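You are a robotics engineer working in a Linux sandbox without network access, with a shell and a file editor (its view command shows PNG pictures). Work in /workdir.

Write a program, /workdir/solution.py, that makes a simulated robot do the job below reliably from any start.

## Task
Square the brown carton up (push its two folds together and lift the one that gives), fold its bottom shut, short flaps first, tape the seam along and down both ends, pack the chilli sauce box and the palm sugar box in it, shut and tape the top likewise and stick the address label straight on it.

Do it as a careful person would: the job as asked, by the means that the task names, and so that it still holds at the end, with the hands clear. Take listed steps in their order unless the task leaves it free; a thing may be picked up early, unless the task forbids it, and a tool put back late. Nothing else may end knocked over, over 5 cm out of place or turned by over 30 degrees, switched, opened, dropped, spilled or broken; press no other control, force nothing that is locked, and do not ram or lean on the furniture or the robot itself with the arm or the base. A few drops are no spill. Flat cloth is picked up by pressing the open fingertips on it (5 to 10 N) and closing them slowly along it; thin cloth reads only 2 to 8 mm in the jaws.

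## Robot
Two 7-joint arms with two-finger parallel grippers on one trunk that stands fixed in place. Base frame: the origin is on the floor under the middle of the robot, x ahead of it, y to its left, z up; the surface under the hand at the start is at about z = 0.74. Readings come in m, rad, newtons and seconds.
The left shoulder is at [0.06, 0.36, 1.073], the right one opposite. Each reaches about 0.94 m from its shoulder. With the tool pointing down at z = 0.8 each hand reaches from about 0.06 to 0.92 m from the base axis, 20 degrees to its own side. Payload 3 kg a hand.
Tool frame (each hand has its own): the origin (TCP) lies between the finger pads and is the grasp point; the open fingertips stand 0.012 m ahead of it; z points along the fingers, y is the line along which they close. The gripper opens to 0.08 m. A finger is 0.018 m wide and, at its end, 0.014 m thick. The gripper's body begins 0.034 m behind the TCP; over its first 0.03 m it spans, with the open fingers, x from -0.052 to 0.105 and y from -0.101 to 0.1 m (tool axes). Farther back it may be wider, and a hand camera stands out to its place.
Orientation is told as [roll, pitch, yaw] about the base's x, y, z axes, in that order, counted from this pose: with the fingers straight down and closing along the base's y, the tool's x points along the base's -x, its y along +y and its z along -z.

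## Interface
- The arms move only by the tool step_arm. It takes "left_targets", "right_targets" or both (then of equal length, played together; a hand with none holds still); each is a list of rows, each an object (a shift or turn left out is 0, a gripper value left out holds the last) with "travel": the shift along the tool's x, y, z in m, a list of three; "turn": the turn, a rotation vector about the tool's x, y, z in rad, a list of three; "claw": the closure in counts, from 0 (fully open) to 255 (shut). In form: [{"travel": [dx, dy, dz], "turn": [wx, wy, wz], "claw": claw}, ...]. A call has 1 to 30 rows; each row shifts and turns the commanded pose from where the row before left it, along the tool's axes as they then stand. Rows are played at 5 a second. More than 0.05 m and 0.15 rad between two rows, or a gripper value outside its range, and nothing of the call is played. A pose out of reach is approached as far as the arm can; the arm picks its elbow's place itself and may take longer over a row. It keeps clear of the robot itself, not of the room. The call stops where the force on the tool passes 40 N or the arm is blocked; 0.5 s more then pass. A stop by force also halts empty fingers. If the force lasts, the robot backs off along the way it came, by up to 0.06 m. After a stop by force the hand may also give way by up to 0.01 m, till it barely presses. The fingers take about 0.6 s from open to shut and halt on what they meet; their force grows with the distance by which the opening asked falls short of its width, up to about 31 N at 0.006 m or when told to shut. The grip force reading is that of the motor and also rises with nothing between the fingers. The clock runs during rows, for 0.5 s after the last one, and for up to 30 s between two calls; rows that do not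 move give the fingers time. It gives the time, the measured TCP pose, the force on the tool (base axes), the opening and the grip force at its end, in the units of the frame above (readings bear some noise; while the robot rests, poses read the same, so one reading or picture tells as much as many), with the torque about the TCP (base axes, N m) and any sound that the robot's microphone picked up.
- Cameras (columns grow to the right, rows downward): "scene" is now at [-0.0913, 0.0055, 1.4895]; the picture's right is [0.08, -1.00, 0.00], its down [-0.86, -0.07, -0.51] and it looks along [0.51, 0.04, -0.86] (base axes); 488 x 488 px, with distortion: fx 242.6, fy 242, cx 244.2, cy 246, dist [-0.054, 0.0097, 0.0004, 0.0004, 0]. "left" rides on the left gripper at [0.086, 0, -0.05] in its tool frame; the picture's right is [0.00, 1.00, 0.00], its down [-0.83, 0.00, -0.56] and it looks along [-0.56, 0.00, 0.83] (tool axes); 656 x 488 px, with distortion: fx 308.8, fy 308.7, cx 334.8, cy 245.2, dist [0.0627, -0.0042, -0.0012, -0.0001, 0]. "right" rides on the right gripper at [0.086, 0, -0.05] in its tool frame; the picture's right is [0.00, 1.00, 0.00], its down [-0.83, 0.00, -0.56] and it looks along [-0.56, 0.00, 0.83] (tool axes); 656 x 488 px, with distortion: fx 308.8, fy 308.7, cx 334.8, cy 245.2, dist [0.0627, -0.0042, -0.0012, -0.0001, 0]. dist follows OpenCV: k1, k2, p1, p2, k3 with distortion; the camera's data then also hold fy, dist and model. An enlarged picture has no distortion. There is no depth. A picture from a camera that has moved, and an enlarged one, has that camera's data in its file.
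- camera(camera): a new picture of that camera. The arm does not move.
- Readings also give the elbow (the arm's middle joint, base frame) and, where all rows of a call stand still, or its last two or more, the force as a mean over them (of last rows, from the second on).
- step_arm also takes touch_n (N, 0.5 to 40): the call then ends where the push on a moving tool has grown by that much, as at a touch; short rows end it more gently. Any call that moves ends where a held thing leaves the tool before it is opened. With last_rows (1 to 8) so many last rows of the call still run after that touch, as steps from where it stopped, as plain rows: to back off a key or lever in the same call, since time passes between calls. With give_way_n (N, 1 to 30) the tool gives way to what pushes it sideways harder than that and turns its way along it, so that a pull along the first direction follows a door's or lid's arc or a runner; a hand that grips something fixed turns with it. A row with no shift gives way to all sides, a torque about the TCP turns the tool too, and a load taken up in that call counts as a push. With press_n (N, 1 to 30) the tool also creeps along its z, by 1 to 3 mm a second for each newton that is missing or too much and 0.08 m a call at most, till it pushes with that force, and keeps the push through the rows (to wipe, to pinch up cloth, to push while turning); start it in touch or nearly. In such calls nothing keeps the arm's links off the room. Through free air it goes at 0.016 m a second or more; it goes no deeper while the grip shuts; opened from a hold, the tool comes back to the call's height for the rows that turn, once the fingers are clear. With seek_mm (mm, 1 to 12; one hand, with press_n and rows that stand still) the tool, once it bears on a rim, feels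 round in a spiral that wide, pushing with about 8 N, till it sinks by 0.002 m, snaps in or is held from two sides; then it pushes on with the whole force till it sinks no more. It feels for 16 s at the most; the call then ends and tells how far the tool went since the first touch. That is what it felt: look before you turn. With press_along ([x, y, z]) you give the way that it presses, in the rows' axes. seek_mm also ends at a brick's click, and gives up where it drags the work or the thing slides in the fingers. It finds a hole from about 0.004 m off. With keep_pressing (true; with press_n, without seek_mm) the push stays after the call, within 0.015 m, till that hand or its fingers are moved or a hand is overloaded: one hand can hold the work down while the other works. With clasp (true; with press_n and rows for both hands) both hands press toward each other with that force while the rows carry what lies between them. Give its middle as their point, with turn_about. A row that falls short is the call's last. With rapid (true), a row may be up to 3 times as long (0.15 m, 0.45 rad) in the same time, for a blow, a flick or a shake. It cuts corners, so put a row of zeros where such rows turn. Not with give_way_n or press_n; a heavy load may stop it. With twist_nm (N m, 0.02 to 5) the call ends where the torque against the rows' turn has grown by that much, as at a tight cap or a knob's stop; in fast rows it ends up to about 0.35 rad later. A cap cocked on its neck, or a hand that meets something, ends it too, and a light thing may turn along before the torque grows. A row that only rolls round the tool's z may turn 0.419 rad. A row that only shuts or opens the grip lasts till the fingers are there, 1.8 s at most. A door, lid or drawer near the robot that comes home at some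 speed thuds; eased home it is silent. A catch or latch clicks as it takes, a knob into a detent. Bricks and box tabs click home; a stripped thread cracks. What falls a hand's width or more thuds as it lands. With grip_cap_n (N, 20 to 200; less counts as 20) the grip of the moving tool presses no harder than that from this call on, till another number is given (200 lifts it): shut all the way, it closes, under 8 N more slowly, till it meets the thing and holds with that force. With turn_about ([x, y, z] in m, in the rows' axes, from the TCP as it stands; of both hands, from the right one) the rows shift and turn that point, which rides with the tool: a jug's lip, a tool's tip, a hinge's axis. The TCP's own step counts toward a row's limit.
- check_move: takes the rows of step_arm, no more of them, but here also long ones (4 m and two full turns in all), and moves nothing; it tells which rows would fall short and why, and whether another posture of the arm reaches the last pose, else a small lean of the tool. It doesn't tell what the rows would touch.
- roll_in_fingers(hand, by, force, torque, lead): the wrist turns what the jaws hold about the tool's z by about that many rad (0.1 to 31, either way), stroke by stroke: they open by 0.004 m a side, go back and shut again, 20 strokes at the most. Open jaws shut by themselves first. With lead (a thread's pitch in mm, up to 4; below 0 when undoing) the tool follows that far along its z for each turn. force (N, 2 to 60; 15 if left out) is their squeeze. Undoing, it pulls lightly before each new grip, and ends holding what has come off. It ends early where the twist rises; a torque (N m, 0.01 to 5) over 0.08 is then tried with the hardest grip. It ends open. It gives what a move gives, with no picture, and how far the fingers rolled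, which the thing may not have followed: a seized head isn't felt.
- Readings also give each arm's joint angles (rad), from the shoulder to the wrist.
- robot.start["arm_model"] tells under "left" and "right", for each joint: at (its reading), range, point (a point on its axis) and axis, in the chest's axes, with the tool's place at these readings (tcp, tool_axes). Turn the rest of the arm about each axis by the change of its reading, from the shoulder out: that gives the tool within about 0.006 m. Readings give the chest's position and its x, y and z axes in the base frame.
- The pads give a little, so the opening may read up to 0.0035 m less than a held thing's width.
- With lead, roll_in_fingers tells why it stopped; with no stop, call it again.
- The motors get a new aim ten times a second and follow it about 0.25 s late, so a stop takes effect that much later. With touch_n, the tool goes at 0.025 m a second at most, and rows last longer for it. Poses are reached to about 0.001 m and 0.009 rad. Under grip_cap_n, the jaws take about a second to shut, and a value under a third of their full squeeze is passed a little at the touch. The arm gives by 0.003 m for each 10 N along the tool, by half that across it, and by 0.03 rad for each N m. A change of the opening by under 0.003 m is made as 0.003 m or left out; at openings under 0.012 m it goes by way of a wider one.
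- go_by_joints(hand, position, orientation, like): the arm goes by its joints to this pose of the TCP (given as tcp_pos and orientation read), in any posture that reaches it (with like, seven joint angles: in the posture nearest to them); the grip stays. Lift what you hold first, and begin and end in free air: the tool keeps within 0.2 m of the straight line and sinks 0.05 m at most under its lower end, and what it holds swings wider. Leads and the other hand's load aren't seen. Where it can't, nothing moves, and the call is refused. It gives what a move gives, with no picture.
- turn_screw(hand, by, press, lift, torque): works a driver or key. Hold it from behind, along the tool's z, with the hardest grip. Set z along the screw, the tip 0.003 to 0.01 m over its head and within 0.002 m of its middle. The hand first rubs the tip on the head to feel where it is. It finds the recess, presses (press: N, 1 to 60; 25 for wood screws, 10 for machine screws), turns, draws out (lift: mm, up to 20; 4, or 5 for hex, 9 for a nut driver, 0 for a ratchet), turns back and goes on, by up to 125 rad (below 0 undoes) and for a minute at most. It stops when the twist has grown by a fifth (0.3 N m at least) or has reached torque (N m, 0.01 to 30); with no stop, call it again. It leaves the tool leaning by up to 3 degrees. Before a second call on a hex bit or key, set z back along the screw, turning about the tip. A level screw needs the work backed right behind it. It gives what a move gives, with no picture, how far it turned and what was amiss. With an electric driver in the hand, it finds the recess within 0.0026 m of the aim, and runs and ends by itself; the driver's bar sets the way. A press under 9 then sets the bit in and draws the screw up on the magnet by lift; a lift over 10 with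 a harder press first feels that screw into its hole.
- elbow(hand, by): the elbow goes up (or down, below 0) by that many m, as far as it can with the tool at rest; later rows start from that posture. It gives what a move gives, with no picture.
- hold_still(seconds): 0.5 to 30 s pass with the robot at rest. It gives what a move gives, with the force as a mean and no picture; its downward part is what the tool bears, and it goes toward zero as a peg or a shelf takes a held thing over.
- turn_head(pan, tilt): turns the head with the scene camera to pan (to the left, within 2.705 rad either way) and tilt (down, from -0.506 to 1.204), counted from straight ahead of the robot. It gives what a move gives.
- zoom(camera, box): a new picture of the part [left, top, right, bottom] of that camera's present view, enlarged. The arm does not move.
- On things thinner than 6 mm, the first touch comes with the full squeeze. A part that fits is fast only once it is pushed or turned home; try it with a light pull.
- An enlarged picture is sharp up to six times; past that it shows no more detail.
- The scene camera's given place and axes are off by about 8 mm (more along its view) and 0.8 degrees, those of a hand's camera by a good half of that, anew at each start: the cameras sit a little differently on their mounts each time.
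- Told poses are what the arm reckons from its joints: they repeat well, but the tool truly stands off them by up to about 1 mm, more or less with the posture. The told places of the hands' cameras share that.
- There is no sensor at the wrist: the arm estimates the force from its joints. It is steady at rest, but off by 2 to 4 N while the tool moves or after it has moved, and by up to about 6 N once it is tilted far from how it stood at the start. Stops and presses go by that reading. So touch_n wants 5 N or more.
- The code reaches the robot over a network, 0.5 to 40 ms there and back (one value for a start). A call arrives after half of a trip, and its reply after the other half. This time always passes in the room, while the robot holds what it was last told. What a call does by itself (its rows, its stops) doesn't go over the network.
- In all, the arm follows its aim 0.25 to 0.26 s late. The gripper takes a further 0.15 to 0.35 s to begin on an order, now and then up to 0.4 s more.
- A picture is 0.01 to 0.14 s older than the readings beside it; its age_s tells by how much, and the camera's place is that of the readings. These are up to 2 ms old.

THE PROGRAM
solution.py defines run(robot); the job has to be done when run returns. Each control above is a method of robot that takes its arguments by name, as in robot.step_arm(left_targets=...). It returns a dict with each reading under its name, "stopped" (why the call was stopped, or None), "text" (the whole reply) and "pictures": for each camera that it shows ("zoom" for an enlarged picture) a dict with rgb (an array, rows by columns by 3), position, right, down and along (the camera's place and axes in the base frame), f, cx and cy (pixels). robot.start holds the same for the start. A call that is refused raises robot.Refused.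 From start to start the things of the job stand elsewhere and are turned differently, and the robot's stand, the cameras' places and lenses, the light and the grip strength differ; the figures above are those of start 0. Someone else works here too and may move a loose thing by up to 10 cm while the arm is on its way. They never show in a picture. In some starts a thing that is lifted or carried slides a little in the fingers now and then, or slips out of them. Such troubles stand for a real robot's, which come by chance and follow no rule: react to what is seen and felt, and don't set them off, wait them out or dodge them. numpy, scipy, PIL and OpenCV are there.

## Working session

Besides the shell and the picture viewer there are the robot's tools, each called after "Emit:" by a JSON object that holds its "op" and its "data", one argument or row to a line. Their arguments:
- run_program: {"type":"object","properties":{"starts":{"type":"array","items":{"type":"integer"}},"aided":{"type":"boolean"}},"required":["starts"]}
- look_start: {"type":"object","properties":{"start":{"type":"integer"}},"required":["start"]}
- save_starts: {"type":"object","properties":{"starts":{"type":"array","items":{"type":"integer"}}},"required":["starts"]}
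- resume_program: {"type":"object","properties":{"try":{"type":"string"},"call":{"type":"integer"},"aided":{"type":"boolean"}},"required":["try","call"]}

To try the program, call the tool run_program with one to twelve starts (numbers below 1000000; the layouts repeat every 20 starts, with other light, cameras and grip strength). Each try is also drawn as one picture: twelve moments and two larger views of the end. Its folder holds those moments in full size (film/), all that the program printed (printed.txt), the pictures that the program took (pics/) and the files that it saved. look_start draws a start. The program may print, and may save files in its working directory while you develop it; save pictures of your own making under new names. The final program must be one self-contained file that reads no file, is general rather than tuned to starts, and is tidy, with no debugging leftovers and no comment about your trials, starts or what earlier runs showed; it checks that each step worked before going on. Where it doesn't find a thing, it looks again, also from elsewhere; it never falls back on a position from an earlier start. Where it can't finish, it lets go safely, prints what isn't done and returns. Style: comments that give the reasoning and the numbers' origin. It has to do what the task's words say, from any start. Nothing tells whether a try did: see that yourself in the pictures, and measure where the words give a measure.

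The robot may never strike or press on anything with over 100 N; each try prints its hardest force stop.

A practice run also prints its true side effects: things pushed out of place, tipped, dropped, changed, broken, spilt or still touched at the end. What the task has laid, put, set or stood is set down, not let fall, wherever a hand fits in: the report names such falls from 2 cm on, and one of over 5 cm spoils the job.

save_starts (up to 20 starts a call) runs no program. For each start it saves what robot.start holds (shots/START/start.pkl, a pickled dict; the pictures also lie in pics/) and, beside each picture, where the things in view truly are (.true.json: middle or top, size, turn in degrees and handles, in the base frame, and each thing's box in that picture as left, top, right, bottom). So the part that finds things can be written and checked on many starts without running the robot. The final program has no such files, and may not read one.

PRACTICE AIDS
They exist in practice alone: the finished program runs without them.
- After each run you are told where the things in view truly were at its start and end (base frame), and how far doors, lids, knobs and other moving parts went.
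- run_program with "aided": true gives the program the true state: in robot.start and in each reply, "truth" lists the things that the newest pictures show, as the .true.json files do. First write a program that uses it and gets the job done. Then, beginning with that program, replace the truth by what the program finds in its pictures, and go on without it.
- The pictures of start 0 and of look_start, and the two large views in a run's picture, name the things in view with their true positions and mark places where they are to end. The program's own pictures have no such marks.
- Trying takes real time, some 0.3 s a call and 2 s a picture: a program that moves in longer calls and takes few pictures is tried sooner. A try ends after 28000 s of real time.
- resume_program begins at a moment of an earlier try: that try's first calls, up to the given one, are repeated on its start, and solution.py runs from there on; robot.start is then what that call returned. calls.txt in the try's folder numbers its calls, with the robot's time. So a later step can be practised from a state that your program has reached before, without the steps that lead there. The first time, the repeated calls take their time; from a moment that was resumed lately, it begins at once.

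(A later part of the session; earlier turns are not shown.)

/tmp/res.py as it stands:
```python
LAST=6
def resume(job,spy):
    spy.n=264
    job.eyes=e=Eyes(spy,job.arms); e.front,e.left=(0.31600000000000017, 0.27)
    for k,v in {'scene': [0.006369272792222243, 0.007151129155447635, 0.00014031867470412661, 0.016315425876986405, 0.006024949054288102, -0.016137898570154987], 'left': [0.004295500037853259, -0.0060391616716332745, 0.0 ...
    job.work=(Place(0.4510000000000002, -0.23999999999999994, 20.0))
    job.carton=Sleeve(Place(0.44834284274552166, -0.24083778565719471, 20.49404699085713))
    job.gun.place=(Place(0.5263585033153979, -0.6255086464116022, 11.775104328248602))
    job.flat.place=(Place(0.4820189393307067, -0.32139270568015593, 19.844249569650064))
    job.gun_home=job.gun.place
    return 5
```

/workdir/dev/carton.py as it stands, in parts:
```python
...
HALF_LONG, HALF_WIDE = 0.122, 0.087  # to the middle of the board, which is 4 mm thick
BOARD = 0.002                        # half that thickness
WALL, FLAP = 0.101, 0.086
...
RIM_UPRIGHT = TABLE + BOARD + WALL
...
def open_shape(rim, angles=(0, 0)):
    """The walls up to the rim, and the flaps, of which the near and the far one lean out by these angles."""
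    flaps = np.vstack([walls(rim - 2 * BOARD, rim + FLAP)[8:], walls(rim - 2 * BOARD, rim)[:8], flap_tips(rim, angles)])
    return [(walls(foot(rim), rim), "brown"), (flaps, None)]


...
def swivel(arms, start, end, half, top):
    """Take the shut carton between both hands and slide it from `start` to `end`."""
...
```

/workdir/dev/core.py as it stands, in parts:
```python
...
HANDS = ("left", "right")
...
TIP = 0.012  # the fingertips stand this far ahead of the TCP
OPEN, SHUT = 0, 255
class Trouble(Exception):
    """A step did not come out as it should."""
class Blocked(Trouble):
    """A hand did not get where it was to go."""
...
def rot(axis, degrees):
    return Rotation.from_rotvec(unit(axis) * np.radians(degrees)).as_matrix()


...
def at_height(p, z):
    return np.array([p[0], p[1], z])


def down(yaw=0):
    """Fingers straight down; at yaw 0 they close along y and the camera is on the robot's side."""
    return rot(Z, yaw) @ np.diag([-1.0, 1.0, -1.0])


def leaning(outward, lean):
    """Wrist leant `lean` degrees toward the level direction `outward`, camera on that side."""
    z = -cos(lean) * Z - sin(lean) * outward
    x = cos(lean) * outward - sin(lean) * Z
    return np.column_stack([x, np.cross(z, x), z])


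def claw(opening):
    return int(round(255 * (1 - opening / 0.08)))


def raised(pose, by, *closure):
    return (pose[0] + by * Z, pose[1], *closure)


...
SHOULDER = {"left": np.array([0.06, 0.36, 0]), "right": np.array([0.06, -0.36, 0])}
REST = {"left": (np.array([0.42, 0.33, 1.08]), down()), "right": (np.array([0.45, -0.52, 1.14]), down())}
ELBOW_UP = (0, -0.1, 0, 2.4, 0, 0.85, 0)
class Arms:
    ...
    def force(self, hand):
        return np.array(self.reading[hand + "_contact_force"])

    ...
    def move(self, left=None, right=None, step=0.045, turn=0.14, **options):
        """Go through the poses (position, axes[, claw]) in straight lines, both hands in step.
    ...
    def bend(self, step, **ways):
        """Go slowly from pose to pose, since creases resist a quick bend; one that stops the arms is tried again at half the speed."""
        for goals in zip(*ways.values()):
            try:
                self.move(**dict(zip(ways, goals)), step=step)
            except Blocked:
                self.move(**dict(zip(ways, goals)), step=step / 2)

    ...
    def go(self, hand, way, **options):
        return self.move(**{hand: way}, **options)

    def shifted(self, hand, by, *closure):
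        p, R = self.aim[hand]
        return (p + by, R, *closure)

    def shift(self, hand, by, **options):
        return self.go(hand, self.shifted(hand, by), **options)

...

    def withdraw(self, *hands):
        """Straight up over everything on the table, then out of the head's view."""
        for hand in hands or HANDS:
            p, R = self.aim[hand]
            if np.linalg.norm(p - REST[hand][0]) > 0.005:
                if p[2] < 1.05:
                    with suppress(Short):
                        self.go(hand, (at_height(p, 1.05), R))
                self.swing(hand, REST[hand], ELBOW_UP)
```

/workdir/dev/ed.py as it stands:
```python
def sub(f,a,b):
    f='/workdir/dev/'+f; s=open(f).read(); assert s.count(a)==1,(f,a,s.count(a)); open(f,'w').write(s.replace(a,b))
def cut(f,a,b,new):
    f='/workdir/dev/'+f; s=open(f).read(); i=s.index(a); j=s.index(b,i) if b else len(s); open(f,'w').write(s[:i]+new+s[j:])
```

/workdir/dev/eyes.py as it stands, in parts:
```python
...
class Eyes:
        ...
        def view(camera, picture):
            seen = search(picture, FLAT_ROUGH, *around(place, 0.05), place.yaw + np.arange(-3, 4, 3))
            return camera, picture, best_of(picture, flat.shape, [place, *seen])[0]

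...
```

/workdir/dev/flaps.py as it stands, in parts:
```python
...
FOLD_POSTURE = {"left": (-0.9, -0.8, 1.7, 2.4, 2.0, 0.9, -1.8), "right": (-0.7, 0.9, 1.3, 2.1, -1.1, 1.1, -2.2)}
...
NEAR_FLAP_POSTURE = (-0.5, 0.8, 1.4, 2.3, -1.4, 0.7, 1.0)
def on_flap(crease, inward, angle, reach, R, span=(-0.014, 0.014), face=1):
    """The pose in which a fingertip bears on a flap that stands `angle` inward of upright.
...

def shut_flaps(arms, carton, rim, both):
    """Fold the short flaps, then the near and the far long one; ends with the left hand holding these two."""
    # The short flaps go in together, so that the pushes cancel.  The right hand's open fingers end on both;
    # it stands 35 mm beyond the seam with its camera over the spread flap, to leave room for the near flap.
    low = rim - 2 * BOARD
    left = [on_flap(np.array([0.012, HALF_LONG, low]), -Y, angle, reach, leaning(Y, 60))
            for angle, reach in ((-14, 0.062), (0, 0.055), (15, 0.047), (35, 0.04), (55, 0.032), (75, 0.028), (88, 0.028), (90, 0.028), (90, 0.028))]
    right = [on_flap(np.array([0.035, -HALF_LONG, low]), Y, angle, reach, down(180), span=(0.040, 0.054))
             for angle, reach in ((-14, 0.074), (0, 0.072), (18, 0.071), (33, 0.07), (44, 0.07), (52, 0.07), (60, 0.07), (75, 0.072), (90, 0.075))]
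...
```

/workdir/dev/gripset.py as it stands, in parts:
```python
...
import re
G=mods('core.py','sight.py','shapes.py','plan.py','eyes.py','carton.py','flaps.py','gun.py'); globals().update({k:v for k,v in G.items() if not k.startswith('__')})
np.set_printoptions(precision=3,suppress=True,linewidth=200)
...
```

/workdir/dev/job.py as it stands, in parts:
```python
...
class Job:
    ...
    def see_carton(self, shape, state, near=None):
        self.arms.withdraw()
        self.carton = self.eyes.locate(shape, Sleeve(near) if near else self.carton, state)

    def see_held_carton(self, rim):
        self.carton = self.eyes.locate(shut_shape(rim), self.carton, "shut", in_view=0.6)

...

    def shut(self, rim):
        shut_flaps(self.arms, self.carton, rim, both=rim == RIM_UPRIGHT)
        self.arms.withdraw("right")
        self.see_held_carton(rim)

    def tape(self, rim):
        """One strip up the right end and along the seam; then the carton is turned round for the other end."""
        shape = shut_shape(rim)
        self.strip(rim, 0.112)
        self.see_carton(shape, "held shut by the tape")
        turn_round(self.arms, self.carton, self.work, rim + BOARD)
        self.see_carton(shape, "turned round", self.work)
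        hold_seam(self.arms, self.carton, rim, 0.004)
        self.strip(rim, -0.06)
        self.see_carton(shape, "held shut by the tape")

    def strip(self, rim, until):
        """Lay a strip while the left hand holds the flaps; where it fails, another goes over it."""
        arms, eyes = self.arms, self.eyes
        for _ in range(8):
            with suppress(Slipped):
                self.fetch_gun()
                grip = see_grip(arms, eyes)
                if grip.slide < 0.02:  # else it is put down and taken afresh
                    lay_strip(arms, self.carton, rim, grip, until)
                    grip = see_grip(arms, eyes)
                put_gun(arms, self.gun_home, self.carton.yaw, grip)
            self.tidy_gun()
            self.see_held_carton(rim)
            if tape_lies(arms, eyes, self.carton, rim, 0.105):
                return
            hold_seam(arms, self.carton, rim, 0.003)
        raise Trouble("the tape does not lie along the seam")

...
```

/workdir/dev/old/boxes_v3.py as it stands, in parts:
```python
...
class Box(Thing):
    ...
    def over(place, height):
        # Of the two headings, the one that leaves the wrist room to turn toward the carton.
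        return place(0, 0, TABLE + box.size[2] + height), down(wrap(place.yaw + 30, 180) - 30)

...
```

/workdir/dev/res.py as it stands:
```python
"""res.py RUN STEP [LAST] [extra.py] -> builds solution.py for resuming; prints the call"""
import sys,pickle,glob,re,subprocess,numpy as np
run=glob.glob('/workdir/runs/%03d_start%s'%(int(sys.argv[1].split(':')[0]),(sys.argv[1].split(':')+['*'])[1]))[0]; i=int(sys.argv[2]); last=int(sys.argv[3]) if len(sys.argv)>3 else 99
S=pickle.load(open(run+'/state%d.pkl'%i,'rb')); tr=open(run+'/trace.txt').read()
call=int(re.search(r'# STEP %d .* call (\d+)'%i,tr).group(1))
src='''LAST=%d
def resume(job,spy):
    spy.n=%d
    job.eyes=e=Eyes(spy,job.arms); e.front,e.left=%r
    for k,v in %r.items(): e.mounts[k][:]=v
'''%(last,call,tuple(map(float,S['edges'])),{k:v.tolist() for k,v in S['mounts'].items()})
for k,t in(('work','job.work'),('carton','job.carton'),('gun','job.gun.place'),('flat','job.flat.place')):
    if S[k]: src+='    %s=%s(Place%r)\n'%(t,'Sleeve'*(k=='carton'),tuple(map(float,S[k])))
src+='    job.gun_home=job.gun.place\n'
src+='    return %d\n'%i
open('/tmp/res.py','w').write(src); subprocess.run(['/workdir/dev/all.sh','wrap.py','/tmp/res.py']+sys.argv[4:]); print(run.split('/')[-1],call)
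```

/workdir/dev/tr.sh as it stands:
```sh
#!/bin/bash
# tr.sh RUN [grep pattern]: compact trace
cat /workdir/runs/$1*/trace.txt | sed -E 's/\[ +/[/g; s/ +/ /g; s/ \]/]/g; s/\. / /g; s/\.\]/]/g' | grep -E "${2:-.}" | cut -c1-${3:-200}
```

```bash
cd /workdir/dev && cp flaps.py old/flaps_v3.py && python3 - <<'E'
from ed import *
cut('core.py','    def withdraw(',None,'''    def withdraw(self, *hands):
        """Straight up over everything on the table, then out of the head's view.

        Only the second half of the way goes by the joints, since the hand may then sink by 5 cm and swing wide.
        """
        for hand in hands or HANDS:
            (p, R), rest = self.aim[hand], REST[hand][0]
            if np.linalg.norm(p - rest) > 0.005:
                with suppress(Short):
                    self.go(hand, [(at_height(p, max(p[2], 1.05)), R), (at_height((p + rest) / 2, 1.12), R)])
                self.swing(hand, REST[hand], ELBOW_UP)
''')
sub('core.py','np.array([0.42, 0.33, 1.08])','np.array([0.42, 0.33, 1.11])')
cut('flaps.py','def shut_flaps(',None,'''def bear_down(arms, hand, free, push):
    """Sink the hand on shut flaps, which give no further, till it reads `push` N more than `free`; a mm makes about 3 N."""
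    for _ in range(6):
        if arms.force(hand)[2] - free > push:
            return
        arms.shift(hand, -0.001 * Z)
    raise Blocked(f"the flaps do not lie level under the {hand} hand")


def fold_short_flaps(arms, carton, rim):
    """They go in together, so that the pushes cancel; the right hand's open fingers end on both and hold the carton down."""
    low = rim - 2 * BOARD
    left = [on_flap(np.array([0.012, HALF_LONG, low]), -Y, angle, reach, leaning(Y, 60))
            for angle, reach in ((-14, 0.062), (0, 0.055), (15, 0.047), (35, 0.04), (55, 0.032), (75, 0.028), (88, 0.028), (90, 0.028), (90, 0.028))]
    # The right hand stands 40 mm beyond the seam with its camera over the spread flap, to leave room for the near flap.
    right = [on_flap(np.array([0.04, -HALF_LONG, low]), Y, angle, reach, down(180), span=(0.040, 0.054))
             for angle, reach in ((-14, 0.074), (0, 0.072), (18, 0.071), (33, 0.07), (44, 0.07), (52, 0.07), (60, 0.07), (75, 0.072), (90, 0.075))]
    for hand, way, y in zip(HANDS, (left, right), (0.26, -0.28)):
        arms.swing(hand, (carton(0, y, 1.12), carton.axes @ way[0][1]), FOLD_POSTURE[hand])
    arms.move(carton.way([raised(left[0], 0.06, SHUT), left[0]]), carton.way([raised(right[0], 0.06, OPEN), right[0]]))
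    free = arms.force("right")[2]
    arms.bend(0.005, left=carton.way(left[1:]), right=carton.way(right[1:]))
    bear_down(arms, "right", free, 9)
    arms.shift("left", carton.axes @ (0, 0.06, 0.04))
    arms.withdraw("left")


def fold_near_flap(arms, carton, rim):
    """The left fingertip slides toward the crease as it pushes, which turns the push downward; it stays on the flap."""
    way = [on_flap(np.array([-HALF_WIDE, 0.07, rim]), X, angle, reach, leaning(rot(Z, swing) @ -X, 45))
           for angle, reach, swing in ((-45, 0.073, -65), (-22, 0.072, -65), (0, 0.07, -65), (20, 0.063, -65),
                                       (42, 0.056, -65), (60, 0.05, -65), (75, 0.048, -55), (90, 0.048, -45))]
    way = carton.way(way if rim == RIM_UPRIGHT else way[1:])
    # It comes from below, since from above it would jam on the edge of a spread flap.
    beside = (way[0][0] + carton.axes @ (-0.038, 0.015, -0.012), way[0][1])
    arms.swing("left", (at_height(beside[0], rim + 0.18), beside[1]), NEAR_FLAP_POSTURE)
    arms.go("left", beside, step=0.02)
    free = arms.force("left")[2]
    arms.bend(0.008, left=way[:-2])
    # From 60 degrees on, the flap keeps the short ones down and the push no longer shifts the carton, so the right hand can leave.
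    arms.go("right", [arms.shifted("right", 0.09 * Z), *carton.way([(np.array([0.1, -0.08, rim + 0.12]), leaning(-Y, 13), claw(0.06))])])
    arms.bend(0.008, left=way[-2:])
    bear_down(arms, "left", free, 7)


def fold_far_flap(arms, carton, rim):
    """It is drawn in by the farther of two open fingers, and the nearer one lands on the near flap; then the left hand takes over."""
    R = leaning(-Y, 13)
    way = [on_flap(np.array([HALF_WIDE, -0.075, rim]), -X, angle, reach, R, span=(-0.044, -0.030))
           for angle, reach in ((-30, 0.076), (-15, 0.076), (0, 0.075), (20, 0.07), (45, 0.06), (70, 0.053), (90, 0.05))]
    behind = (np.array([HALF_WIDE + FLAP + 0.005, -0.075, rim + 0.04]) - R @ (0, -0.030, TIP), R)
    arms.go("right", carton.way([raised(behind, 0.06), behind]))
    arms.bend(0.008, right=carton.way(way))
    arms.shift("left", carton.axes @ (-0.02, 0.02, 0.04))
    arms.withdraw("left")  # which unwinds its wrist
    hold_seam(arms, carton, rim, 5)
    arms.shift("right", carton.axes @ (0, -0.03, 0.08))
    arms.withdraw("right")


def hold_seam(arms, carton, rim, push):
    """Press on both long flaps near the left end with `push` N or a little more, a finger on each."""
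    pose = on_flap(np.array([0, 0.095, rim]), -X, 90, 0, leaning(Y, 20))
    arms.go("left", carton.way([raised(pose, 0.09, claw(0.06))]))
    free = arms.force("left")[2]
    arms.go("left", carton.way([raised(pose, 0.008)]), step=0.02)
    arms.go("left", carton.way([raised(pose, -0.002)]), step=0.003)
    bear_down(arms, "left", free, push)
''')
cut('job.py','    def shut(self','    def tape(self','''    def shut(self, rim):
        arms, shape = self.arms, open_shape(rim, (45 * (rim == RIM_UPRIGHT), 45))
        for _ in range(3):
            with suppress(Blocked):
                fold_short_flaps(arms, self.carton, rim)
                fold_near_flap(arms, self.carton, rim)
                break
            self.see_carton(shape, "open")  # it has slid away from under the fingers
            swivel(arms, self.carton, self.work, HALF_LONG + BOARD, rim)
            self.see_carton(shape, "back at the work place", self.work)
        else:
            raise Trouble("the flaps do not stay down")
        fold_far_flap(arms, self.carton, rim)
        self.see_held_carton(rim)

''')
sub('job.py','hold_seam(arms, self.carton, rim, 0.004)','hold_seam(arms, self.carton, rim, 9)')
sub('job.py','hold_seam(arms, self.carton, rim, 0.003)','hold_seam(arms, self.carton, rim, 7)')
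E
for s in 400 410 411 418 419 505; do ./tr.sh 104_start$s 'hold_seam' | sed -E 's/.*(hold_seam:[0-9]+) l\[[^]]*\] F(\[[^]]*\]).*/\2/' | tr '\n' ' '; echo; done; python3 res.py 104:509 2 3
```

```text
[-0 -1 1] [-1 1 8] [-0 -2 8] [-2 1 11] [0 -1 10] [-0 -1 14] [-1 -0 2] [-2 2 10] [-2 -0 -0] [-4 -0 8] [-0 -0 1] [-4 1 10] 
[1 0 1] [-1 1 7] [2 0 -1] [-0 -0 6] [1 0 -0] [-0 3 8] [0 -0 -1] [1 1 5] 
[0 1 1] [-2 0 8] [1 2 0] [-1 4 10] [-2 2 2] [-2 2 7] [-2 2 2] [-2 2 7] 
[0 -0 1] [-1 -0 6] [-1 -0 1] [-2 2 12] [-0 0 1] [-2 1 10] [-1 1 1] [-1 1 7] [-1 -0 2] [-5 3 14] 
[-1 1 2] [0 3 6] [1 2 0] [-2 6 11] [0 2 1] [-0 4 7] [-0 3 1] [-1 6 14] 
[3 3 1] [0 3 10] [1 0 -0] [1 3 10] [2 2 1] [-3 1 11] [1 1 -0] [-1 2 7] 
1747 /workdir/solution.py
104_start509 127Traceback (most recent call last):
  File "<stdin>", line 100, in <module>
  File "/workdir/dev/ed.py", line 2, in sub
    f='/workdir/dev/'+f; s=open(f).read(); assert s.count(a)==1,(f,a,s.count(a)); open(f,'w').write(s.replace(a,b))
                                                  ^^^^^^^^^^^^^
AssertionError: ('/workdir/dev/job.py', 'hold_seam(arms, self.carton, rim, 0.004)', 0)
```

```bash
cd /workdir/dev && python3 - <<'E'
from ed import *
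sub('job.py','hold_seam(self.arms, self.carton, rim, 0.004)','hold_seam(self.arms, self.carton, rim, 9)')
sub('job.py','hold_seam(arms, self.carton, rim, 0.003)','hold_seam(arms, self.carton, rim, 7)')
E
python3 res.py 104:509 2 3
```

```text
1747 /workdir/solution.py
104_start509 127
```

Emit:
{"op": "resume_program", "data": {
  "try": "104_start509",
  "call": 127,
  "aided": true
}}

```text
start 509: the program ran to its end; ended at 350 s after 101 calls; force stops 0; side effects: none; picture: runs/105_start509/film.png
truly, at the start (base frame, m): brown carton middle [0.555, -0.145, 0.742], turned -90.0 degrees; chilli sauce box middle [0.461, 0.068, 0.775], turned -9.0 degrees; brown carton inside top [0.51, -0.145, 0.828], turned -90.0 degrees; palm sugar box middle [0.463, 0.253, 0.765], turned -133.0 degrees; address label middle [0.675, 0.105, 0.815], turned -90.0 degrees; label feeder middle [0.701, 0.105, 0.777], turned -90.0 degrees; brown carton back bottom flap middle [0.461, -0.315, 0.752], turned to 0.0 degrees (shut 90.0, open 0.0); brown carton front bottom flap middle [0.461, -0.145, 0.742], turned to 0.0 degrees (shut 90.0, open 0.0); brown carton left bottom flap middle [0.465, -0.11, 0.749], turned to 0.0 degrees (shut 90.0, open 0.0); brown carton back wall middle [0.555, -0.315, 0.752], turned to 178.0 degrees (shut 90.0, open 0.0); brown carton left wall middle [0.555, -0.11, 0.749], turned to 2.0 degrees (shut 90.0, open 0.0); brown carton back top flap middle [0.649, -0.315, 0.752], turned to 0.0 degrees (shut 90.0, open 0.0); brown carton left top flap middle [0.645, -0.11, 0.749], turned to 0.0 degrees (shut 90.0, open 0.0); brown carton front top flap middle [0.649, -0.145, 0.742], turned to 0.0 degrees (shut 90.0, open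 0.0)
truly, at the end (base frame, m): brown carton middle [0.418, -0.112, 0.876], turned -74.0 degrees; chilli sauce box middle [0.651, 0.254, 0.775], turned -30.0 degrees; brown carton inside top [0.501, -0.088, 0.921], turned -74.0 degrees; palm sugar box middle [0.47, 0.287, 0.765], turned -180.0 degrees; address label middle [0.675, 0.105, 0.815], turned -90.0 degrees; brown carton left bottom flap middle [0.478, -0.007, 0.948], turned to 55.5 degrees (shut 90.0, open 0.0); brown carton left wall middle [0.468, 0.027, 0.876], turned to 89.0 degrees (shut 90.0, open 0.0); red tape gun middle [0.574, -0.571, 0.769], turned 10.0 degrees; brown carton right bottom flap middle [0.526, -0.172, 0.947], turned to 56.0 degrees (shut 90.0, open 0.0); brown carton right wall middle [0.536, -0.207, 0.876], turned to 89.0 degrees (shut 90.0, open 0.0); brown carton front bottom flap middle [0.417, -0.113, 0.97], turned to -1.3 degrees (shut 90.0, open 0.0); brown carton left top flap middle [0.468, 0.027, 0.787], turned to -0.0 degrees (shut 90.0, open 0.0)
truly, parts that move: brown carton back bottom flap turns from 90 (shut) to 0 (open) degrees: 0 at the start, -88 to 0 on the way, -42.7 at the end; brown carton front bottom flap turns from 90 (shut) to 0 (open) degrees: 0 at the start, -1.5 to 0.1 on the way, -1.3 at the end; brown carton left bottom flap turns from 90 (shut) to 0 (open) degrees: 0 at the start, 0 to 94.1 on the way, 55.5 at the end; brown carton back wall turns from 90 (shut) to 0 (open) degrees: 178 at the start, 45 to 178 on the way, 91 at the end; brown carton left wall turns from 90 (shut) to 0 (open) degrees: 2 at the start, 2 to 135 on the way, 89 at the end; brown carton back top flap turns from 90 (shut) to 0 (open) degrees: 0 at the start, -0.3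 to 1.1 on the way, 0 at the end; brown carton left top flap turns from 90 (shut) to 0 (open) degrees: 0 at the start, 0 to 0 on the way, -0 at the end; brown carton front top flap turns from 90 (shut) to 0 (open) degrees: 0 at the start, 0 to 1.8 on the way, 1.1 at the end
TROUBLE call 225 the flaps do not stay down [('<lambda>', 1450), ('shut', 1531)]
```

```bash
cd /workdir/dev && ./tr.sh 105_start509 | tail -48 | sed -E 's/ w0\.[0-9]+//g' | cut -c1-170
```

```text
184 277 step swivel:958 l[0.463 0.053 0.911] F[-1 1 0] q[0.5 0.1 0.1 2.5 0.4 0.4 -1] r[0.554 -0.234 0.911] F[0 1 2] q[0.2 0.2 -0 2.3 0.4 0.7 -2] 
185 279 step swivel:959 l[0.467 0.038 0.911] F[-3 6 -0] q[0.6 0.1 0.1 2.5 0.4 0.4 -0.9] r[0.55 -0.22 0.912] F[2 -7 2] q[0.2 0.1 0 2.3 0.4 0.7 -2] 
186 281 step swivel:961 l[0.47 0.04 0.911] F[-3 6 -1] q[0.5 0.1 0.1 2.5 0.4 0.4 -1] r[0.54 -0.221 0.911] F[4 -4 1] q[0.2 0.1 0 2.4 0.4 0.7 -1.9] 
187 283 step swivel:963 l[0.466 0.055 0.911] F[0 0 -0] q[0.5 0.1 0.1 2.5 0.4 0.4 -1] r[0.543 -0.235 0.911] F[1 1 0] q[0.2 0.1 -0 2.4 0.4 0.7 -2] 
188 284 step swivel:964 l[0.466 0.056 1.012] F[-1 1 0] q[0.5 -0.1 0.1 2.4 0.3 0.6 -0.9] r[0.543 -0.236 1.012] F[1 1 1] q[0.2 -0.1 -0 2.3 0.3 0.9 -1.8] 
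189 285 step see_carton withdraw:242 l[0.443 0.193 1.12] F[-0 0 0] q[0.4 -0.5 -0.1 2.5 0.2 1 -1.1] 
190 288 go_b see_carton withdraw:243 l[0.42 0.33 1.11] F[-0 2 -0] q[0 -0.6 0 2.6 0 1.2 0.1] 
191 289 step see_carton withdraw:242 r[0.496 -0.378 1.12] F[1 0 1] q[0.1 -0.3 -0.2 2.3 0.2 1.3 -2] 
192 292 go_b see_carton withdraw:243 r[0.45 -0.52 1.14] F[0 -1 2] q[-0.4 -0.4 -0 2.3 -0 1.2 -0.4] 
193 zoom loc locate:742 scene
# locate back at the work place carton (0.5054, -0.0898, 16.4 deg) err 2.3 -0.5 0.4 skew 1.2 0.98
194 296 go_b fold_short_flaps:1038 l[0.432 0.159 1.12] F[-2 -0 -1] q[-0.8 -0.9 0.8 2.7 1.7 1.6 -1.9] 
195 300 go_b fold_short_flaps:1038 r[0.584 -0.358 1.121] F[0 -1 0] q[-1.5 0.8 1.9 2 -0.7 1.4 -2.9] 
196 302 step fold_short_flaps:1039 l[0.472 0.062 0.988] F[-1 -0 -0] q[-1 -0.7 1.4 2.6 2.1 1.3 -2.1] r[0.573 -0.176 1.004] F[0 -2 2] q[-1 0.7 1.5 2.1 -0.7 1.1 -2.6] 
197 303 step fold_short_flaps:1041 l[0.477 0.046 0.985] F[-1 -1 -0] q[-1 -0.7 1.4 2.6 2.1 1.3 -2.1] r[0.568 -0.159 1.006] F[0 -1 0] q[-1 0.7 1.5 2.1 -0.7 1.1 -2.5] 
198 304 step fold_short_flaps:1041 l[0.482 0.033 0.976] F[-1 0 -1] q[-1 -0.7 1.5 2.5 2.1 1.2 -2.1] r[0.563 -0.139 1.005] F[-1 -2 -0] q[-1 0.6 1.5 2.1 -0.7 1.1 -2.5] 
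199 306 step fold_short_flaps:1041 l[0.486 0.02 0.964] F[-1 -1 -0] q[-1.1 -0.7 1.6 2.5 2.2 1.2 -2.1] r[0.558 -0.121 0.998] F[0 -2 1] q[-0.9 0.6 1.5 2.1 -0.7 1.1 -2.5] 
200 307 step fold_short_flaps:1041 l[0.486 0.018 0.953] F[-2 -1 0] q[-1.1 -0.7 1.6 2.5 2.2 1.2 -2.2] r[0.554 -0.11 0.99] F[0 -3 2] q[-0.9 0.6 1.5 2.1 -0.7 1.1 -2.4] 
201 308 step fold_short_flaps:1041 l[0.486 0.015 0.947] F[-2 -0 3] q[-1.1 -0.7 1.7 2.5 2.2 1.2 -2.2] r[0.552 -0.102 0.982] F[1 -0 2] q[-0.8 0.7 1.4 2.1 -0.8 1.1 -2.4] 
202 309 step fold_short_flaps:1041 l[0.487 0.014 0.942] F[-3 2 4] q[-1.1 -0.7 1.7 2.5 2.2 1.2 -2.2] r[0.55 -0.095 0.974] F[1 -2 2] q[-0.8 0.7 1.4 2.1 -0.8 1.1 -2.4] 
203 310 step fold_short_flaps:1041 l[0.488 0.014 0.942] F[-3 2 6] q[-1.1 -0.7 1.7 2.5 2.2 1.2 -2.2] r[0.547 -0.085 0.957] F[1 -2 2] q[-0.7 0.7 1.4 2.1 -0.8 1 -2.4] 
204 312 step fold_short_flaps:1041 l[0.487 0.013 0.94] F[-1 1 -1] q[-1.2 -0.7 1.7 2.5 2.2 1.2 -2.2] r[0.545 -0.079 0.937] F[-0 -4 6] q[-0.7 0.7 1.3 2.1 -0.8 1 -2.4] 
205 313 step fold_short_flaps bear_down:1025 r[0.545 -0.079 0.937] F[-1 -4 6] q[-0.7 0.7 1.3 2.1 -0.8 1 -2.4] 
206 313 step fold_short_flaps bear_down:1025 r[0.545 -0.079 0.936] F[-1 -4 6] q[-0.7 0.7 1.3 2.1 -0.8 1 -2.4] 
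207 314 step fold_short_flaps bear_down:1025 r[0.545 -0.079 0.934] F[-1 -4 6] q[-0.7 0.7 1.3 2.1 -0.8 1 -2.4] 
208 315 step fold_short_flaps bear_down:1025 r[0.545 -0.079 0.934] F[-1 -4 7] q[-0.7 0.7 1.3 2.1 -0.8 1 -2.4] 
209 316 step fold_short_flaps bear_down:1025 r[0.545 -0.079 0.933] F[0 -3 7] q[-0.7 0.7 1.3 2.1 -0.8 1 -2.3] 
210 316 step fold_short_flaps bear_down:1025 r[0.545 -0.079 0.932] F[1 -2 7] q[-0.7 0.7 1.3 2.1 -0.8 1 -2.3] 
211 318 step see_carton withdraw:242 l[0.454 0.172 1.12] F[-1 -2 -1] q[-0.8 -0.8 0.8 2.7 1.6 1.5 -2] 
212 322 go_b see_carton withdraw:243 l[0.42 0.33 1.11] F[-2 0 -1] q[0 -0.6 0 2.6 0 1.2 0.1] 
213 324 step see_carton withdraw:242 r[0.497 -0.299 1.119] F[0 -0 0] q[-1.7 0.9 2.1 2.3 -0.7 1.5 -2.7] 
214 330 go_b see_carton withdraw:243 r[0.45 -0.521 1.14] F[1 1 0] q[-0.3 -0.4 -0.1 2.3 -0 1.2 -0.4] 
215 zoom loc locate:742 scene
# locate open carton (0.5079, -0.0871, 17.3 deg) err 3.8 -0.7 0.3 skew 2.3 0.99
216 334 step swivel:958 l[0.464 0.058 0.91] F[0 1 -1] q[0.5 0.1 0.1 2.5 0.4 0.4 -1] r[0.553 -0.23 0.911] F[1 1 0] q[0.2 0.2 -0 2.3 0.4 0.7 -2] 
217 336 step swivel:959 l[0.469 0.043 0.91] F[-2 6 -0] q[0.5 0.1 0.1 2.5 0.4 0.4 -0.9] r[0.549 -0.216 0.912] F[2 -4 2] q[0.2 0.1 0 2.3 0.4 0.7 -1.9] 
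218 338 step swivel:961 l[0.47 0.042 0.91] F[-2 6 -0] q[0.5 0.1 0.1 2.5 0.4 0.4 -1] r[0.54 -0.22 0.912] F[2 -4 1] q[0.2 0.1 0 2.4 0.4 0.7 -1.9] 
219 339 step swivel:963 l[0.467 0.056 0.91] F[-2 1 -1] q[0.5 0.1 0.1 2.5 0.4 0.4 -1] r[0.544 -0.234 0.912] F[-0 0 1] q[0.2 0.1 -0 2.4 0.4 0.7 -2] 
220 340 step swivel:964 l[0.467 0.057 1.01] F[-0 0 -1] q[0.5 -0.1 0.1 2.4 0.3 0.6 -0.9] r[0.544 -0.235 1.012] F[2 0 1] q[0.2 -0.1 -0 2.3 0.3 0.9 -1.8] 
221 342 step see_carton withdraw:242 l[0.444 0.193 1.119] F[0 1 -1] q[0.4 -0.5 -0.1 2.5 0.2 1 -1.1] 
222 344 go_b see_carton withdraw:243 l[0.42 0.33 1.11] F[0 2 -1] q[0 -0.6 0.1 2.6 0 1.2 0.1] 
223 345 step see_carton withdraw:242 r[0.496 -0.377 1.12] F[-0 1 2] q[0.1 -0.3 -0.2 2.3 0.2 1.3 -2] 
224 348 go_b see_carton withdraw:243 r[0.45 -0.52 1.14] F[2 0 0] q[-0.4 -0.4 -0 2.3 -0 1.2 -0.4] 
225 zoom loc locate:742 scene
# locate back at the work place carton (0.5042, -0.0892, 16.3 deg) err 2.4 0.1 0.3 skew 1.1 0.98
226 zoom :0 scene
227 349 step :0 l[0.42 0.33 1.11] F[-0 1 -1] q[0 -0.6 0.1 2.6 0 1.2 0.1] 
228 350 step :0 r[0.45 -0.52 1.14] F[2 -0 0] q[-0.4 -0.4 -0 2.3 -0 1.2 -0.4] 
```

```bash
cd /workdir/dev && python3 - <<'E'
from ed import *
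sub('flaps.py','''    free = arms.force("right")[2]
    arms.bend(0.005, left=carton.way(left[1:]), right=carton.way(right[1:]))
    bear_down(arms, "right", free, 9)
''','''    arms.bend(0.005, left=carton.way(left[1:]), right=carton.way(right[1:]))
''')
cut('flaps.py','def bear_down','def fold_short','''def bear_down(arms, free, push):
    """Sink the left hand on shut long flaps till it reads `push` N more than `free`; a mm makes about 3 N."""
    for _ in range(7):
        if arms.force("left")[2] - free > push:
            return
        arms.shift("left", -0.001 * Z)
    raise Blocked("the flaps are not under the left hand")


''')
sub('flaps.py','bear_down(arms, "left", free, 7)','bear_down(arms, free, 6)')
sub('flaps.py','bear_down(arms, "left", free, push)','bear_down(arms, free, push)')
E
python3 res.py 104:509 2 3
```

```text
1745 /workdir/solution.py
104_start509 127
```

Emit:
{"op": "resume_program", "data": {
  "try": "104_start509",
  "call": 127,
  "aided": true
}}

```text
start 509: the program ran to its end; ended at 256 s after 45 calls; force stops 0; side effects: kit carton back bottom is still touched; kit carton front bottom is still touched; picture: runs/106_start509/film.png
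truly, at the start (base frame, m): brown carton middle [0.555, -0.145, 0.742], turned -90.0 degrees; chilli sauce box middle [0.461, 0.068, 0.775], turned -9.0 degrees; brown carton inside top [0.51, -0.145, 0.828], turned -90.0 degrees; palm sugar box middle [0.463, 0.253, 0.765], turned -133.0 degrees; address label middle [0.675, 0.105, 0.815], turned -90.0 degrees; label feeder middle [0.701, 0.105, 0.777], turned -90.0 degrees; brown carton back bottom flap middle [0.461, -0.315, 0.752], turned to 0.0 degrees (shut 90.0, open 0.0); brown carton front bottom flap middle [0.461, -0.145, 0.742], turned to 0.0 degrees (shut 90.0, open 0.0); brown carton left bottom flap middle [0.465, -0.11, 0.749], turned to 0.0 degrees (shut 90.0, open 0.0); brown carton back wall middle [0.555, -0.315, 0.752], turned to 178.0 degrees (shut 90.0, open 0.0); brown carton left wall middle [0.555, -0.11, 0.749], turned to 2.0 degrees (shut 90.0, open 0.0); brown carton back top flap middle [0.649, -0.315, 0.752], turned to 0.0 degrees (shut 90.0, open 0.0); brown carton left top flap middle [0.645, -0.11, 0.749], turned to 0.0 degrees (shut 90.0, open 0.0); brown carton front top flap middle [0.649, -0.145, 0.742], turned to 0.0 degrees (shut 90.0, open 0.0)
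truly, at the end (base frame, m): brown carton middle [0.421, -0.106, 0.876], turned -76.0 degrees; chilli sauce box middle [0.651, 0.254, 0.775], turned -30.0 degrees; brown carton inside top [0.505, -0.085, 0.921], turned -76.0 degrees; palm sugar box middle [0.47, 0.287, 0.765], turned -180.0 degrees; address label middle [0.675, 0.105, 0.815], turned -90.0 degrees; brown carton left bottom flap middle [0.485, -0.01, 0.923], turned to 89.7 degrees (shut 90.0, open 0.0); brown carton left wall middle [0.475, 0.032, 0.876], turned to 88.7 degrees (shut 90.0, open 0.0); brown carton front bottom flap middle [0.463, -0.095, 0.929], turned to 88.1 degrees (shut 90.0, open 0.0); brown carton back bottom flap middle [0.548, -0.077, 0.929], turned to 87.6 degrees (shut 90.0, open 0.0); brown carton back wall middle [0.59, -0.067, 0.876], turned to 91.3 degrees (shut 90.0, open 0.0); brown carton left top flap middle [0.475, 0.032, 0.786], turned to -0.0 degrees (shut 90.0, open 0.0); brown carton right bottom flap middle [0.526, -0.162, 0.923], turned to 89.6 degrees (shut 90.0, open 0.0); brown carton back top flap middle [0.589, -0.067, 0.783], turned to 1.6 degrees (shut 90.0, open 0.0); brown carton front top flap middle [0.42, -0.106, 0.783], turned to -0.5 degrees (shut 90.0, open 0.0); brown carton right wall middle [0.536, -0.204, 0.876], turned to 88.7 degrees (shut 90.0, open 0.0); brown carton right top flap middle [0.535, -0.205, 0.787], turned to 0.0 degrees (shut 90.0, open 0.0)
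truly, parts that move: brown carton back bottom flap turns from 90 (shut) to 0 (open) degrees: 0 at the start, -42.9 to 89 on the way, 87.6 at the end; brown carton front bottom flap turns from 90 (shut) to 0 (open) degrees: 0 at the start, -0.3 to 90 on the way, 88.1 at the end; brown carton left bottom flap turns from 90 (shut) to 0 (open) degrees: 0 at the start, 0 to 89.7 on the way, 89.7 at the end; brown carton back wall turns from 90 (shut) to 0 (open) degrees: 178 at the start, 90.6 to 178 on the way, 91.3 at the end; brown carton left wall turns from 90 (shut) to 0 (open) degrees: 2 at the start, 2 to 89.4 on the way, 88.7 at the end; brown carton back top flap turns from 90 (shut) to 0 (open) degrees: 0 at the start, 0 to 2.7 on the way, 1.6 at the end; brown carton left top flap turns from 90 (shut) to 0 (open) degrees: 0 at the start, 0 to 0 on the way, -0 at the end; brown carton front top flap turns from 90 (shut) to 0 (open) degrees: 0 at the start, -1.1 to 1.4 on the way, -0.5 at the end
done t=256 calls 172 real 142
```

```bash
cd /workdir/dev && ./tr.sh 106_start509 | tail -38 | sed -E 's/ w0\.[0-9]+//g' | cut -c1-130
```

```text
137 195 step fold_short_flaps:1040 l[0.491 0.014 0.948] F[0 -3 9] q[-1.1 -0.8 1.7 2.5 2.2 1.3 -2.2] r[0.555 -0.102 0.984] F[1 -3 3
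138 196 step fold_short_flaps:1040 l[0.492 0.013 0.943] F[-1 1 7] q[-1.2 -0.8 1.7 2.5 2.2 1.3 -2.2] r[0.553 -0.095 0.975] F[2 -4 1
139 198 step fold_short_flaps:1040 l[0.492 0.012 0.941] F[0 -1 7] q[-1.2 -0.8 1.7 2.5 2.2 1.3 -2.2] r[0.551 -0.086 0.958] F[2 -3 4
140 199 step fold_short_flaps:1040 l[0.491 0.012 0.939] F[-1 -1 2] q[-1.2 -0.8 1.7 2.5 2.2 1.3 -2.2] r[0.549 -0.079 0.938] F[0 -4 
141 200 step fold_short_flaps:1041 l[0.475 0.071 0.978] F[-1 -1 -0] q[-1 -0.8 1.4 2.6 2.1 1.4 -2.2] 
142 202 step fold_short_flaps withdraw:242 l[0.448 0.2 1.12] F[-0 -1 -1] q[-0.9 -0.9 0.8 2.7 1.6 1.7 -2] 
143 205 go_b fold_short_flaps withdraw:243 l[0.42 0.33 1.11] F[-1 1 -0] q[0 -0.6 0 2.6 0 1.2 0.1] 
144 211 go_b fold_near_flap:1053 l[0.318 -0.048 1.107] F[-1 2 -1] q[-1.2 0.8 2.2 2.6 -1.5 0.6 1.2] 
145 213 step fold_near_flap:1054 l[0.318 -0.049 0.983] F[-2 1 -1] q[-0.9 0.5 1.8 2.6 -2 0.4 1.7] 
146 214 step fold_near_flap:1056 l[0.359 -0.053 0.995] F[-1 1 0] q[-0.9 0.5 1.7 2.5 -2 0.4 1.6] 
147 216 step fold_near_flap:1056 l[0.386 -0.045 1.004] F[-3 1 -1] q[-0.9 0.5 1.7 2.5 -1.9 0.3 1.5] 
148 217 step fold_near_flap:1056 l[0.408 -0.039 1] F[-6 -2 5] q[-0.9 0.5 1.6 2.5 -2 0.3 1.5] 
149 218 step fold_near_flap:1056 l[0.428 -0.034 0.988] F[-4 -1 7] q[-0.8 0.5 1.5 2.4 -2 0.3 1.5] 
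150 219 step fold_near_flap:1056 l[0.438 -0.03 0.973] F[0 1 8] q[-0.8 0.6 1.4 2.4 -2.1 0.3 1.5] 
151 223 step fold_near_flap:1058 r[0.628 -0.139 1.047] F[0 1 -2] q[-0.8 0.5 1.2 1.9 -0.3 1.1 -1.3] 
152 224 step fold_near_flap:1059 l[0.443 -0.03 0.959] F[-0 0 7] q[-0.7 0.6 1.4 2.4 -2.1 0.5 1.7] 
153 224 step fold_near_flap:1059 l[0.447 -0.03 0.945] F[-1 -1 5] q[-0.7 0.6 1.4 2.4 -2.1 0.6 1.8] 
154 225 step fold_near_flap bear_down:1025 l[0.447 -0.03 0.944] F[0 -1 7] q[-0.7 0.6 1.4 2.4 -2.1 0.6 1.8] 
155 226 step fold_far_flap:1069 r[0.674 -0.123 0.979] F[2 -0 -0] q[-0.5 0.7 1 1.7 -0.4 1 -1.3] 
156 228 step fold_far_flap:1070 r[0.624 -0.138 0.999] F[2 0 1] q[-0.7 0.5 1.2 1.9 -0.3 1 -1.3] 
157 230 step fold_far_flap:1070 r[0.607 -0.143 1.009] F[1 -1 -1] q[-0.8 0.5 1.2 2 -0.3 1 -1.3] 
158 231 step fold_far_flap:1070 r[0.589 -0.148 1.013] F[2 -1 -0] q[-0.9 0.4 1.3 2.1 -0.2 0.9 -1.3] 
159 232 step fold_far_flap:1070 r[0.565 -0.154 1.008] F[2 1 3] q[-1.1 0.4 1.4 2.2 -0.2 0.9 -1.3] 
160 233 step fold_far_flap:1070 r[0.545 -0.16 0.988] F[4 -0 5] q[-1.1 0.4 1.5 2.3 -0.2 0.8 -1.3] 
161 235 step fold_far_flap:1070 r[0.534 -0.163 0.965] F[0 2 8] q[-1.1 0.4 1.5 2.3 -0.2 0.8 -1.3] 
162 236 step fold_far_flap:1070 r[0.531 -0.164 0.944] F[-1 0 7] q[-1.1 0.4 1.4 2.4 -0.3 0.7 -1.3] 
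163 237 step fold_far_flap:1071 l[0.422 -0.016 0.982] F[-1 0 -1] q[-0.9 0.5 1.7 2.5 -1.9 0.6 1.8] 
164 238 step fold_far_flap withdraw:242 l[0.42 0.157 1.119] F[-0 1 -1] q[-1.7 1.2 2.2 2.8 -1.4 0.8 0.9] 
165 243 go_b fold_far_flap withdraw:243 l[0.419 0.33 1.11] F[0 1 -1] q[0 -0.6 0 2.6 0 1.2 0.1] 
166 246 step fold_far_flap hold_seam:1081 l[0.484 0.005 1.033] F[-1 2 -0] q[0.5 -0 0.1 2.3 0.4 0.6 -0.9] 
167 247 step fold_far_flap hold_seam:1083 l[0.484 0.006 0.951] F[-1 1 -0] q[0.6 0.1 0.1 2.4 0.5 0.4 -1] 
168 248 step fold_far_flap hold_seam:1084 l[0.485 0.006 0.944] F[-2 1 6] q[0.6 0.1 0.1 2.4 0.5 0.4 -1] 
169 249 step fold_far_flap:1074 r[0.539 -0.192 1.022] F[-1 0 0] q[-1.4 0.4 1.7 2.3 -0.2 0.9 -1.4] 
170 251 step fold_far_flap withdraw:242 r[0.494 -0.356 1.12] F[1 0 -0] q[-2 0.8 2.1 2.3 -0.4 1.3 -1.4] 
171 256 go_b fold_far_flap withdraw:243 r[0.45 -0.52 1.141] F[-1 -0 2] q[-0.4 -0.4 -0 2.3 0 1.2 -0.4] 
172 zoom loc locate:742 scene
# locate shut carton (0.5060, -0.0864, 14.8 deg) err 0.5 -0.1 0.8 skew 1.9 0.88
# STEP 3 tape its bottom call 172
```

```bash
cd /workdir/runs && grep -h "left the tool" */trace.txt | awk '{s=""; for(i=4;i<=5;i++) s=s" "$i; sub(/:[0-9]+.*/,"",s); print s}' | sort | uniq -c | sort -rn; grep -l "lay_label" */trace.txt | wc -l; grep -c "left the tool" 09[5-9]*/trace.txt 104*/trace.txt | grep -v ":0" | tr '\n' ' '; cd ../dev; ./tr.sh 104_start400 | awk '/# STEP 5/,/# STEP 6/' | cut -c1-120 | head -32
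```

```text
     11  strip put_gun
      7  strip fetch_gun
      5  make_room park_box
      5  
      4  strip take_gun
      4  lay_strip roll
      3  pack_box
      1  right_gun turn_gun_over
32
095_start200/trace.txt:3 095_start204/trace.txt:2 095_start206/trace.txt:1 098_start309/trace.txt:2 098_start315/trace.txt:3 098_start316/trace.txt:1 098_start319/trace.txt:2 099_start402/trace.txt:2 099_start403/trace.txt:1 099_start407/trace.txt:5 104_start400/trace.txt:4 104_start410/trace.txt:1 104_start418/trace.txt:2 104_start515/trace.txt:2 # STEP 5 pack the chilli sauce box call 352
353 zoom find guesses:679 scene
# find chilli (0.6428, 0.3713, -29.4 deg) err 1.9 0.3 0.6 0.98
354 611 step grip_box approach:723 l[0.643 0.371 0.891] F[-2 0 1] w0.0800 q[0 0.4 -0 2.1 0 0.7 -0.5] 
355 camera grip_box approach:723 left
# approach chilli (0.6417, 0.3716, -30.3 deg) err 0.8 -0.0 -0.3 0.99
356 612 step grip_box:1306 l[0.642 0.372 0.836] F[-2 -0 0] w0.0800 q[0 0.5 -0 2.1 0 0.6 -0.6] 
357 614 step grip_box:1308 l[0.643 0.371 0.807] F[-1 -0 1] w0.0800 q[0 0.5 -0 2.1 0 0.5 -0.6] 
358 616 step grip_box:1309 l[0.643 0.372 0.807] F[-1 0 1] w0.0550 q[0 0.5 -0 2.1 0 0.5 -0.6] 
359 camera grip_box held_by_middle:1287 left
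360 617 step :0 l[0.642 0.372 0.916] F[-1 0 1] w0.0000 q[0 0.3 -0 2.1 0 0.7 -0.6] stopped in row 5 (left hand): the held
361 620 step packed:1363 l[0.47 -0.1 1.02] F[-2 2 2] w0.0797 q[0.5 0.3 0.4 1.9 -0.1 1 -0.4] 
362 camera packed:1364 left
363 621 step see_carton withdraw:240 l[0.47 -0.1 1.05] F[-1 0 0] w0.0797 q[0.5 0.2 0.4 1.8 -0.1 1.1 -0.4] 
364 623 go_b see_carton withdraw:241 l[0.42 0.33 1.08] F[-0 -0 2] w0.0797 q[0.1 -0.6 0 2.6 0 1.1 0.1] 
365 zoom loc locate:740 scene
# locate open for packing carton (0.4658, -0.0806, 14.9 deg) skew -0.4 1.00
366 zoom find guesses:679 scene
# find chilli (0.6423, 0.3717, -29.9 deg) err 2.1 1.0 1.1 0.99
367 626 step grip_box approach:723 l[0.642 0.372 0.891] F[-2 -0 0] w0.0797 q[0 0.4 -0.1 2.1 0 0.7 -0.6] 
368 camera grip_box approach:723 left
# approach chilli (0.6407, 0.3719, -31.0 deg) err 0.6 0.2 -0.0 0.99
369 627 step grip_box:1306 l[0.641 0.372 0.836] F[-1 -1 2] w0.0797 q[0 0.5 -0.1 2.1 0 0.6 -0.6] 
370 629 step grip_box:1308 l[0.641 0.373 0.806] F[-1 0 1] w0.0797 q[0 0.5 -0.1 2.1 0 0.5 -0.6] 
371 630 step grip_box:1309 l[0.641 0.373 0.807] F[-1 1 1] w0.0551 q[0 0.5 -0.1 2.1 0 0.5 -0.6] 
372 camera grip_box held_by_middle:1287 left
373 632 step :0 l[0.641 0.372 1.02] F[-3 1 -6] w0.0551 q[0 0.2 -0.1 2 0 1 -0.6] 
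374 zoom loc locate:740 scene
# locate open for packing carton (0.4657, -0.0807, 14.9 deg) skew -0.3 1.00
375 638 step pack_box:1348 l[0.497 -0.091 0.843] F[0 -1 -4] w0.0551 q[0.7 0.5 0.1 2 -0.6 0.6 0] 
376 640 step pack_box:1350 l[0.496 -0.092 0.819] F[1 1 -1] w0.0550 q[0.7 0.6 0.1 2 -0.7 0.5 0.1] 
377 642 step pack_box:1355 l[0.497 -0.091 0.818] F[2 -0 3] w0.0636 q[0.7 0.6 0.1 2 -0.7 0.5 0.1] 
```

```bash
cd /workdir/runs && for f in $(grep -l "left the tool" 09[4-9]*/trace.txt 104*/trace.txt); do echo "$f"; grep "left the tool" $f | sed -E 's/\[ +/[/g; s/ +/ /g; s/ F\[.*stopped in/ /; s/ \(.*//' | cut -c1-110; done 2>/dev/null | paste -sd' ' | sed 's/ \([0-9]\{3\}_start\)/\n\1/g; s/\/trace.txt//g; s/ step / /g' | cut -c1-420
```

```text
095_start200 157 252 strip put_gun:1092 r[0.631 -0.496 1.069]  row 8 232 389 lay_strip roll:1153 r[0.566 -0.406 1.036]  row 10 433 754 strip put_gun:1092 r[0.67 -0.54 1.02]  row 12
095_start204 75 77 make_room park_box:1236 l[0.533 0.068 0.888]  row 5 373 623 strip fetch_gun:1441 r[0.473 -0.608 0.867]  row 6
095_start206 37 39 make_room park_box:1236 l[0.591 0.224 0.869]  row 4
098_start309 59 58 make_room park_box:1246 l[0.545 0.155 0.888]  row 8 193 297 strip put_gun:1097 r[0.614 -0.685 0.96 ]  row 30
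098_start315 153 238 strip fetch_gun:1455 r[0.486 -0.606 0.855]  row 5 185 300 lay_strip roll:1158 r[0.625 -0.404 1.053]  row 10 478 873 strip fetch_gun:1455 r[0.494 -0.603 0.843]  row 4
098_start316 368 648 strip put_gun:1097 r[0.65 -0.594 1.031]  row 9
098_start319 287 508 pack_box:1262 l[0.47 0.144 0.921]  row 5 299 525 pack_box:1262 l[0.468 0.146 0.971]  row 7
099_start402 225 390 strip fetch_gun:1465 r[0.628 -0.615 0.955]  row 16 327 579 pack_box:1272 l[0.712 0.291 0.943]  row 6
099_start403 173 288 strip put_gun:1106 r[0.616 -0.674 0.961]  row 30
099_start407 53 56 make_room park_box:1256 l[0.486 0.171 0.888]  row 4 66 71 make_room park_box:1256 l[0.508 0.206 0.888]  row 6 242 398 strip fetch_gun:1465 r[0.675 -0.496 1.029]  row 6 304 512 strip put_gun:1106 r[0.613 -0.365 1.145]  row 4 486 875 strip fetch_gun:1465 r[0.492 -0.488 0.877]  row 6
104_start400 158 242 strip fetch_gun:1545 r[0.606 -0.625 0.944]  row 13 194 301 lay_strip roll:1207 r[0.543 -0.408 1.075]  row 8 360 617 :0 l[0.642 0.372 0.916]  row 5 471 803 strip put_gun:1146 r[0.674 -0.591 0.978]  row 23
104_start410 255 420 strip put_gun:1146 r[0.57 -0.748 0.953]  row 30
104_start418 221 377 lay_strip roll:1207 r[0.574 -0.458 1.064]  row 6 477 861 strip put_gun:1146 r[0.552 -0.431 1.09 ]  row 3
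104_start515 191 306 strip put_gun:1146 r[0.65 -0.592 1.028]  row 11 472 833 strip put_gun:1146 r[0.662 -0.582 1.012]  row 15
```

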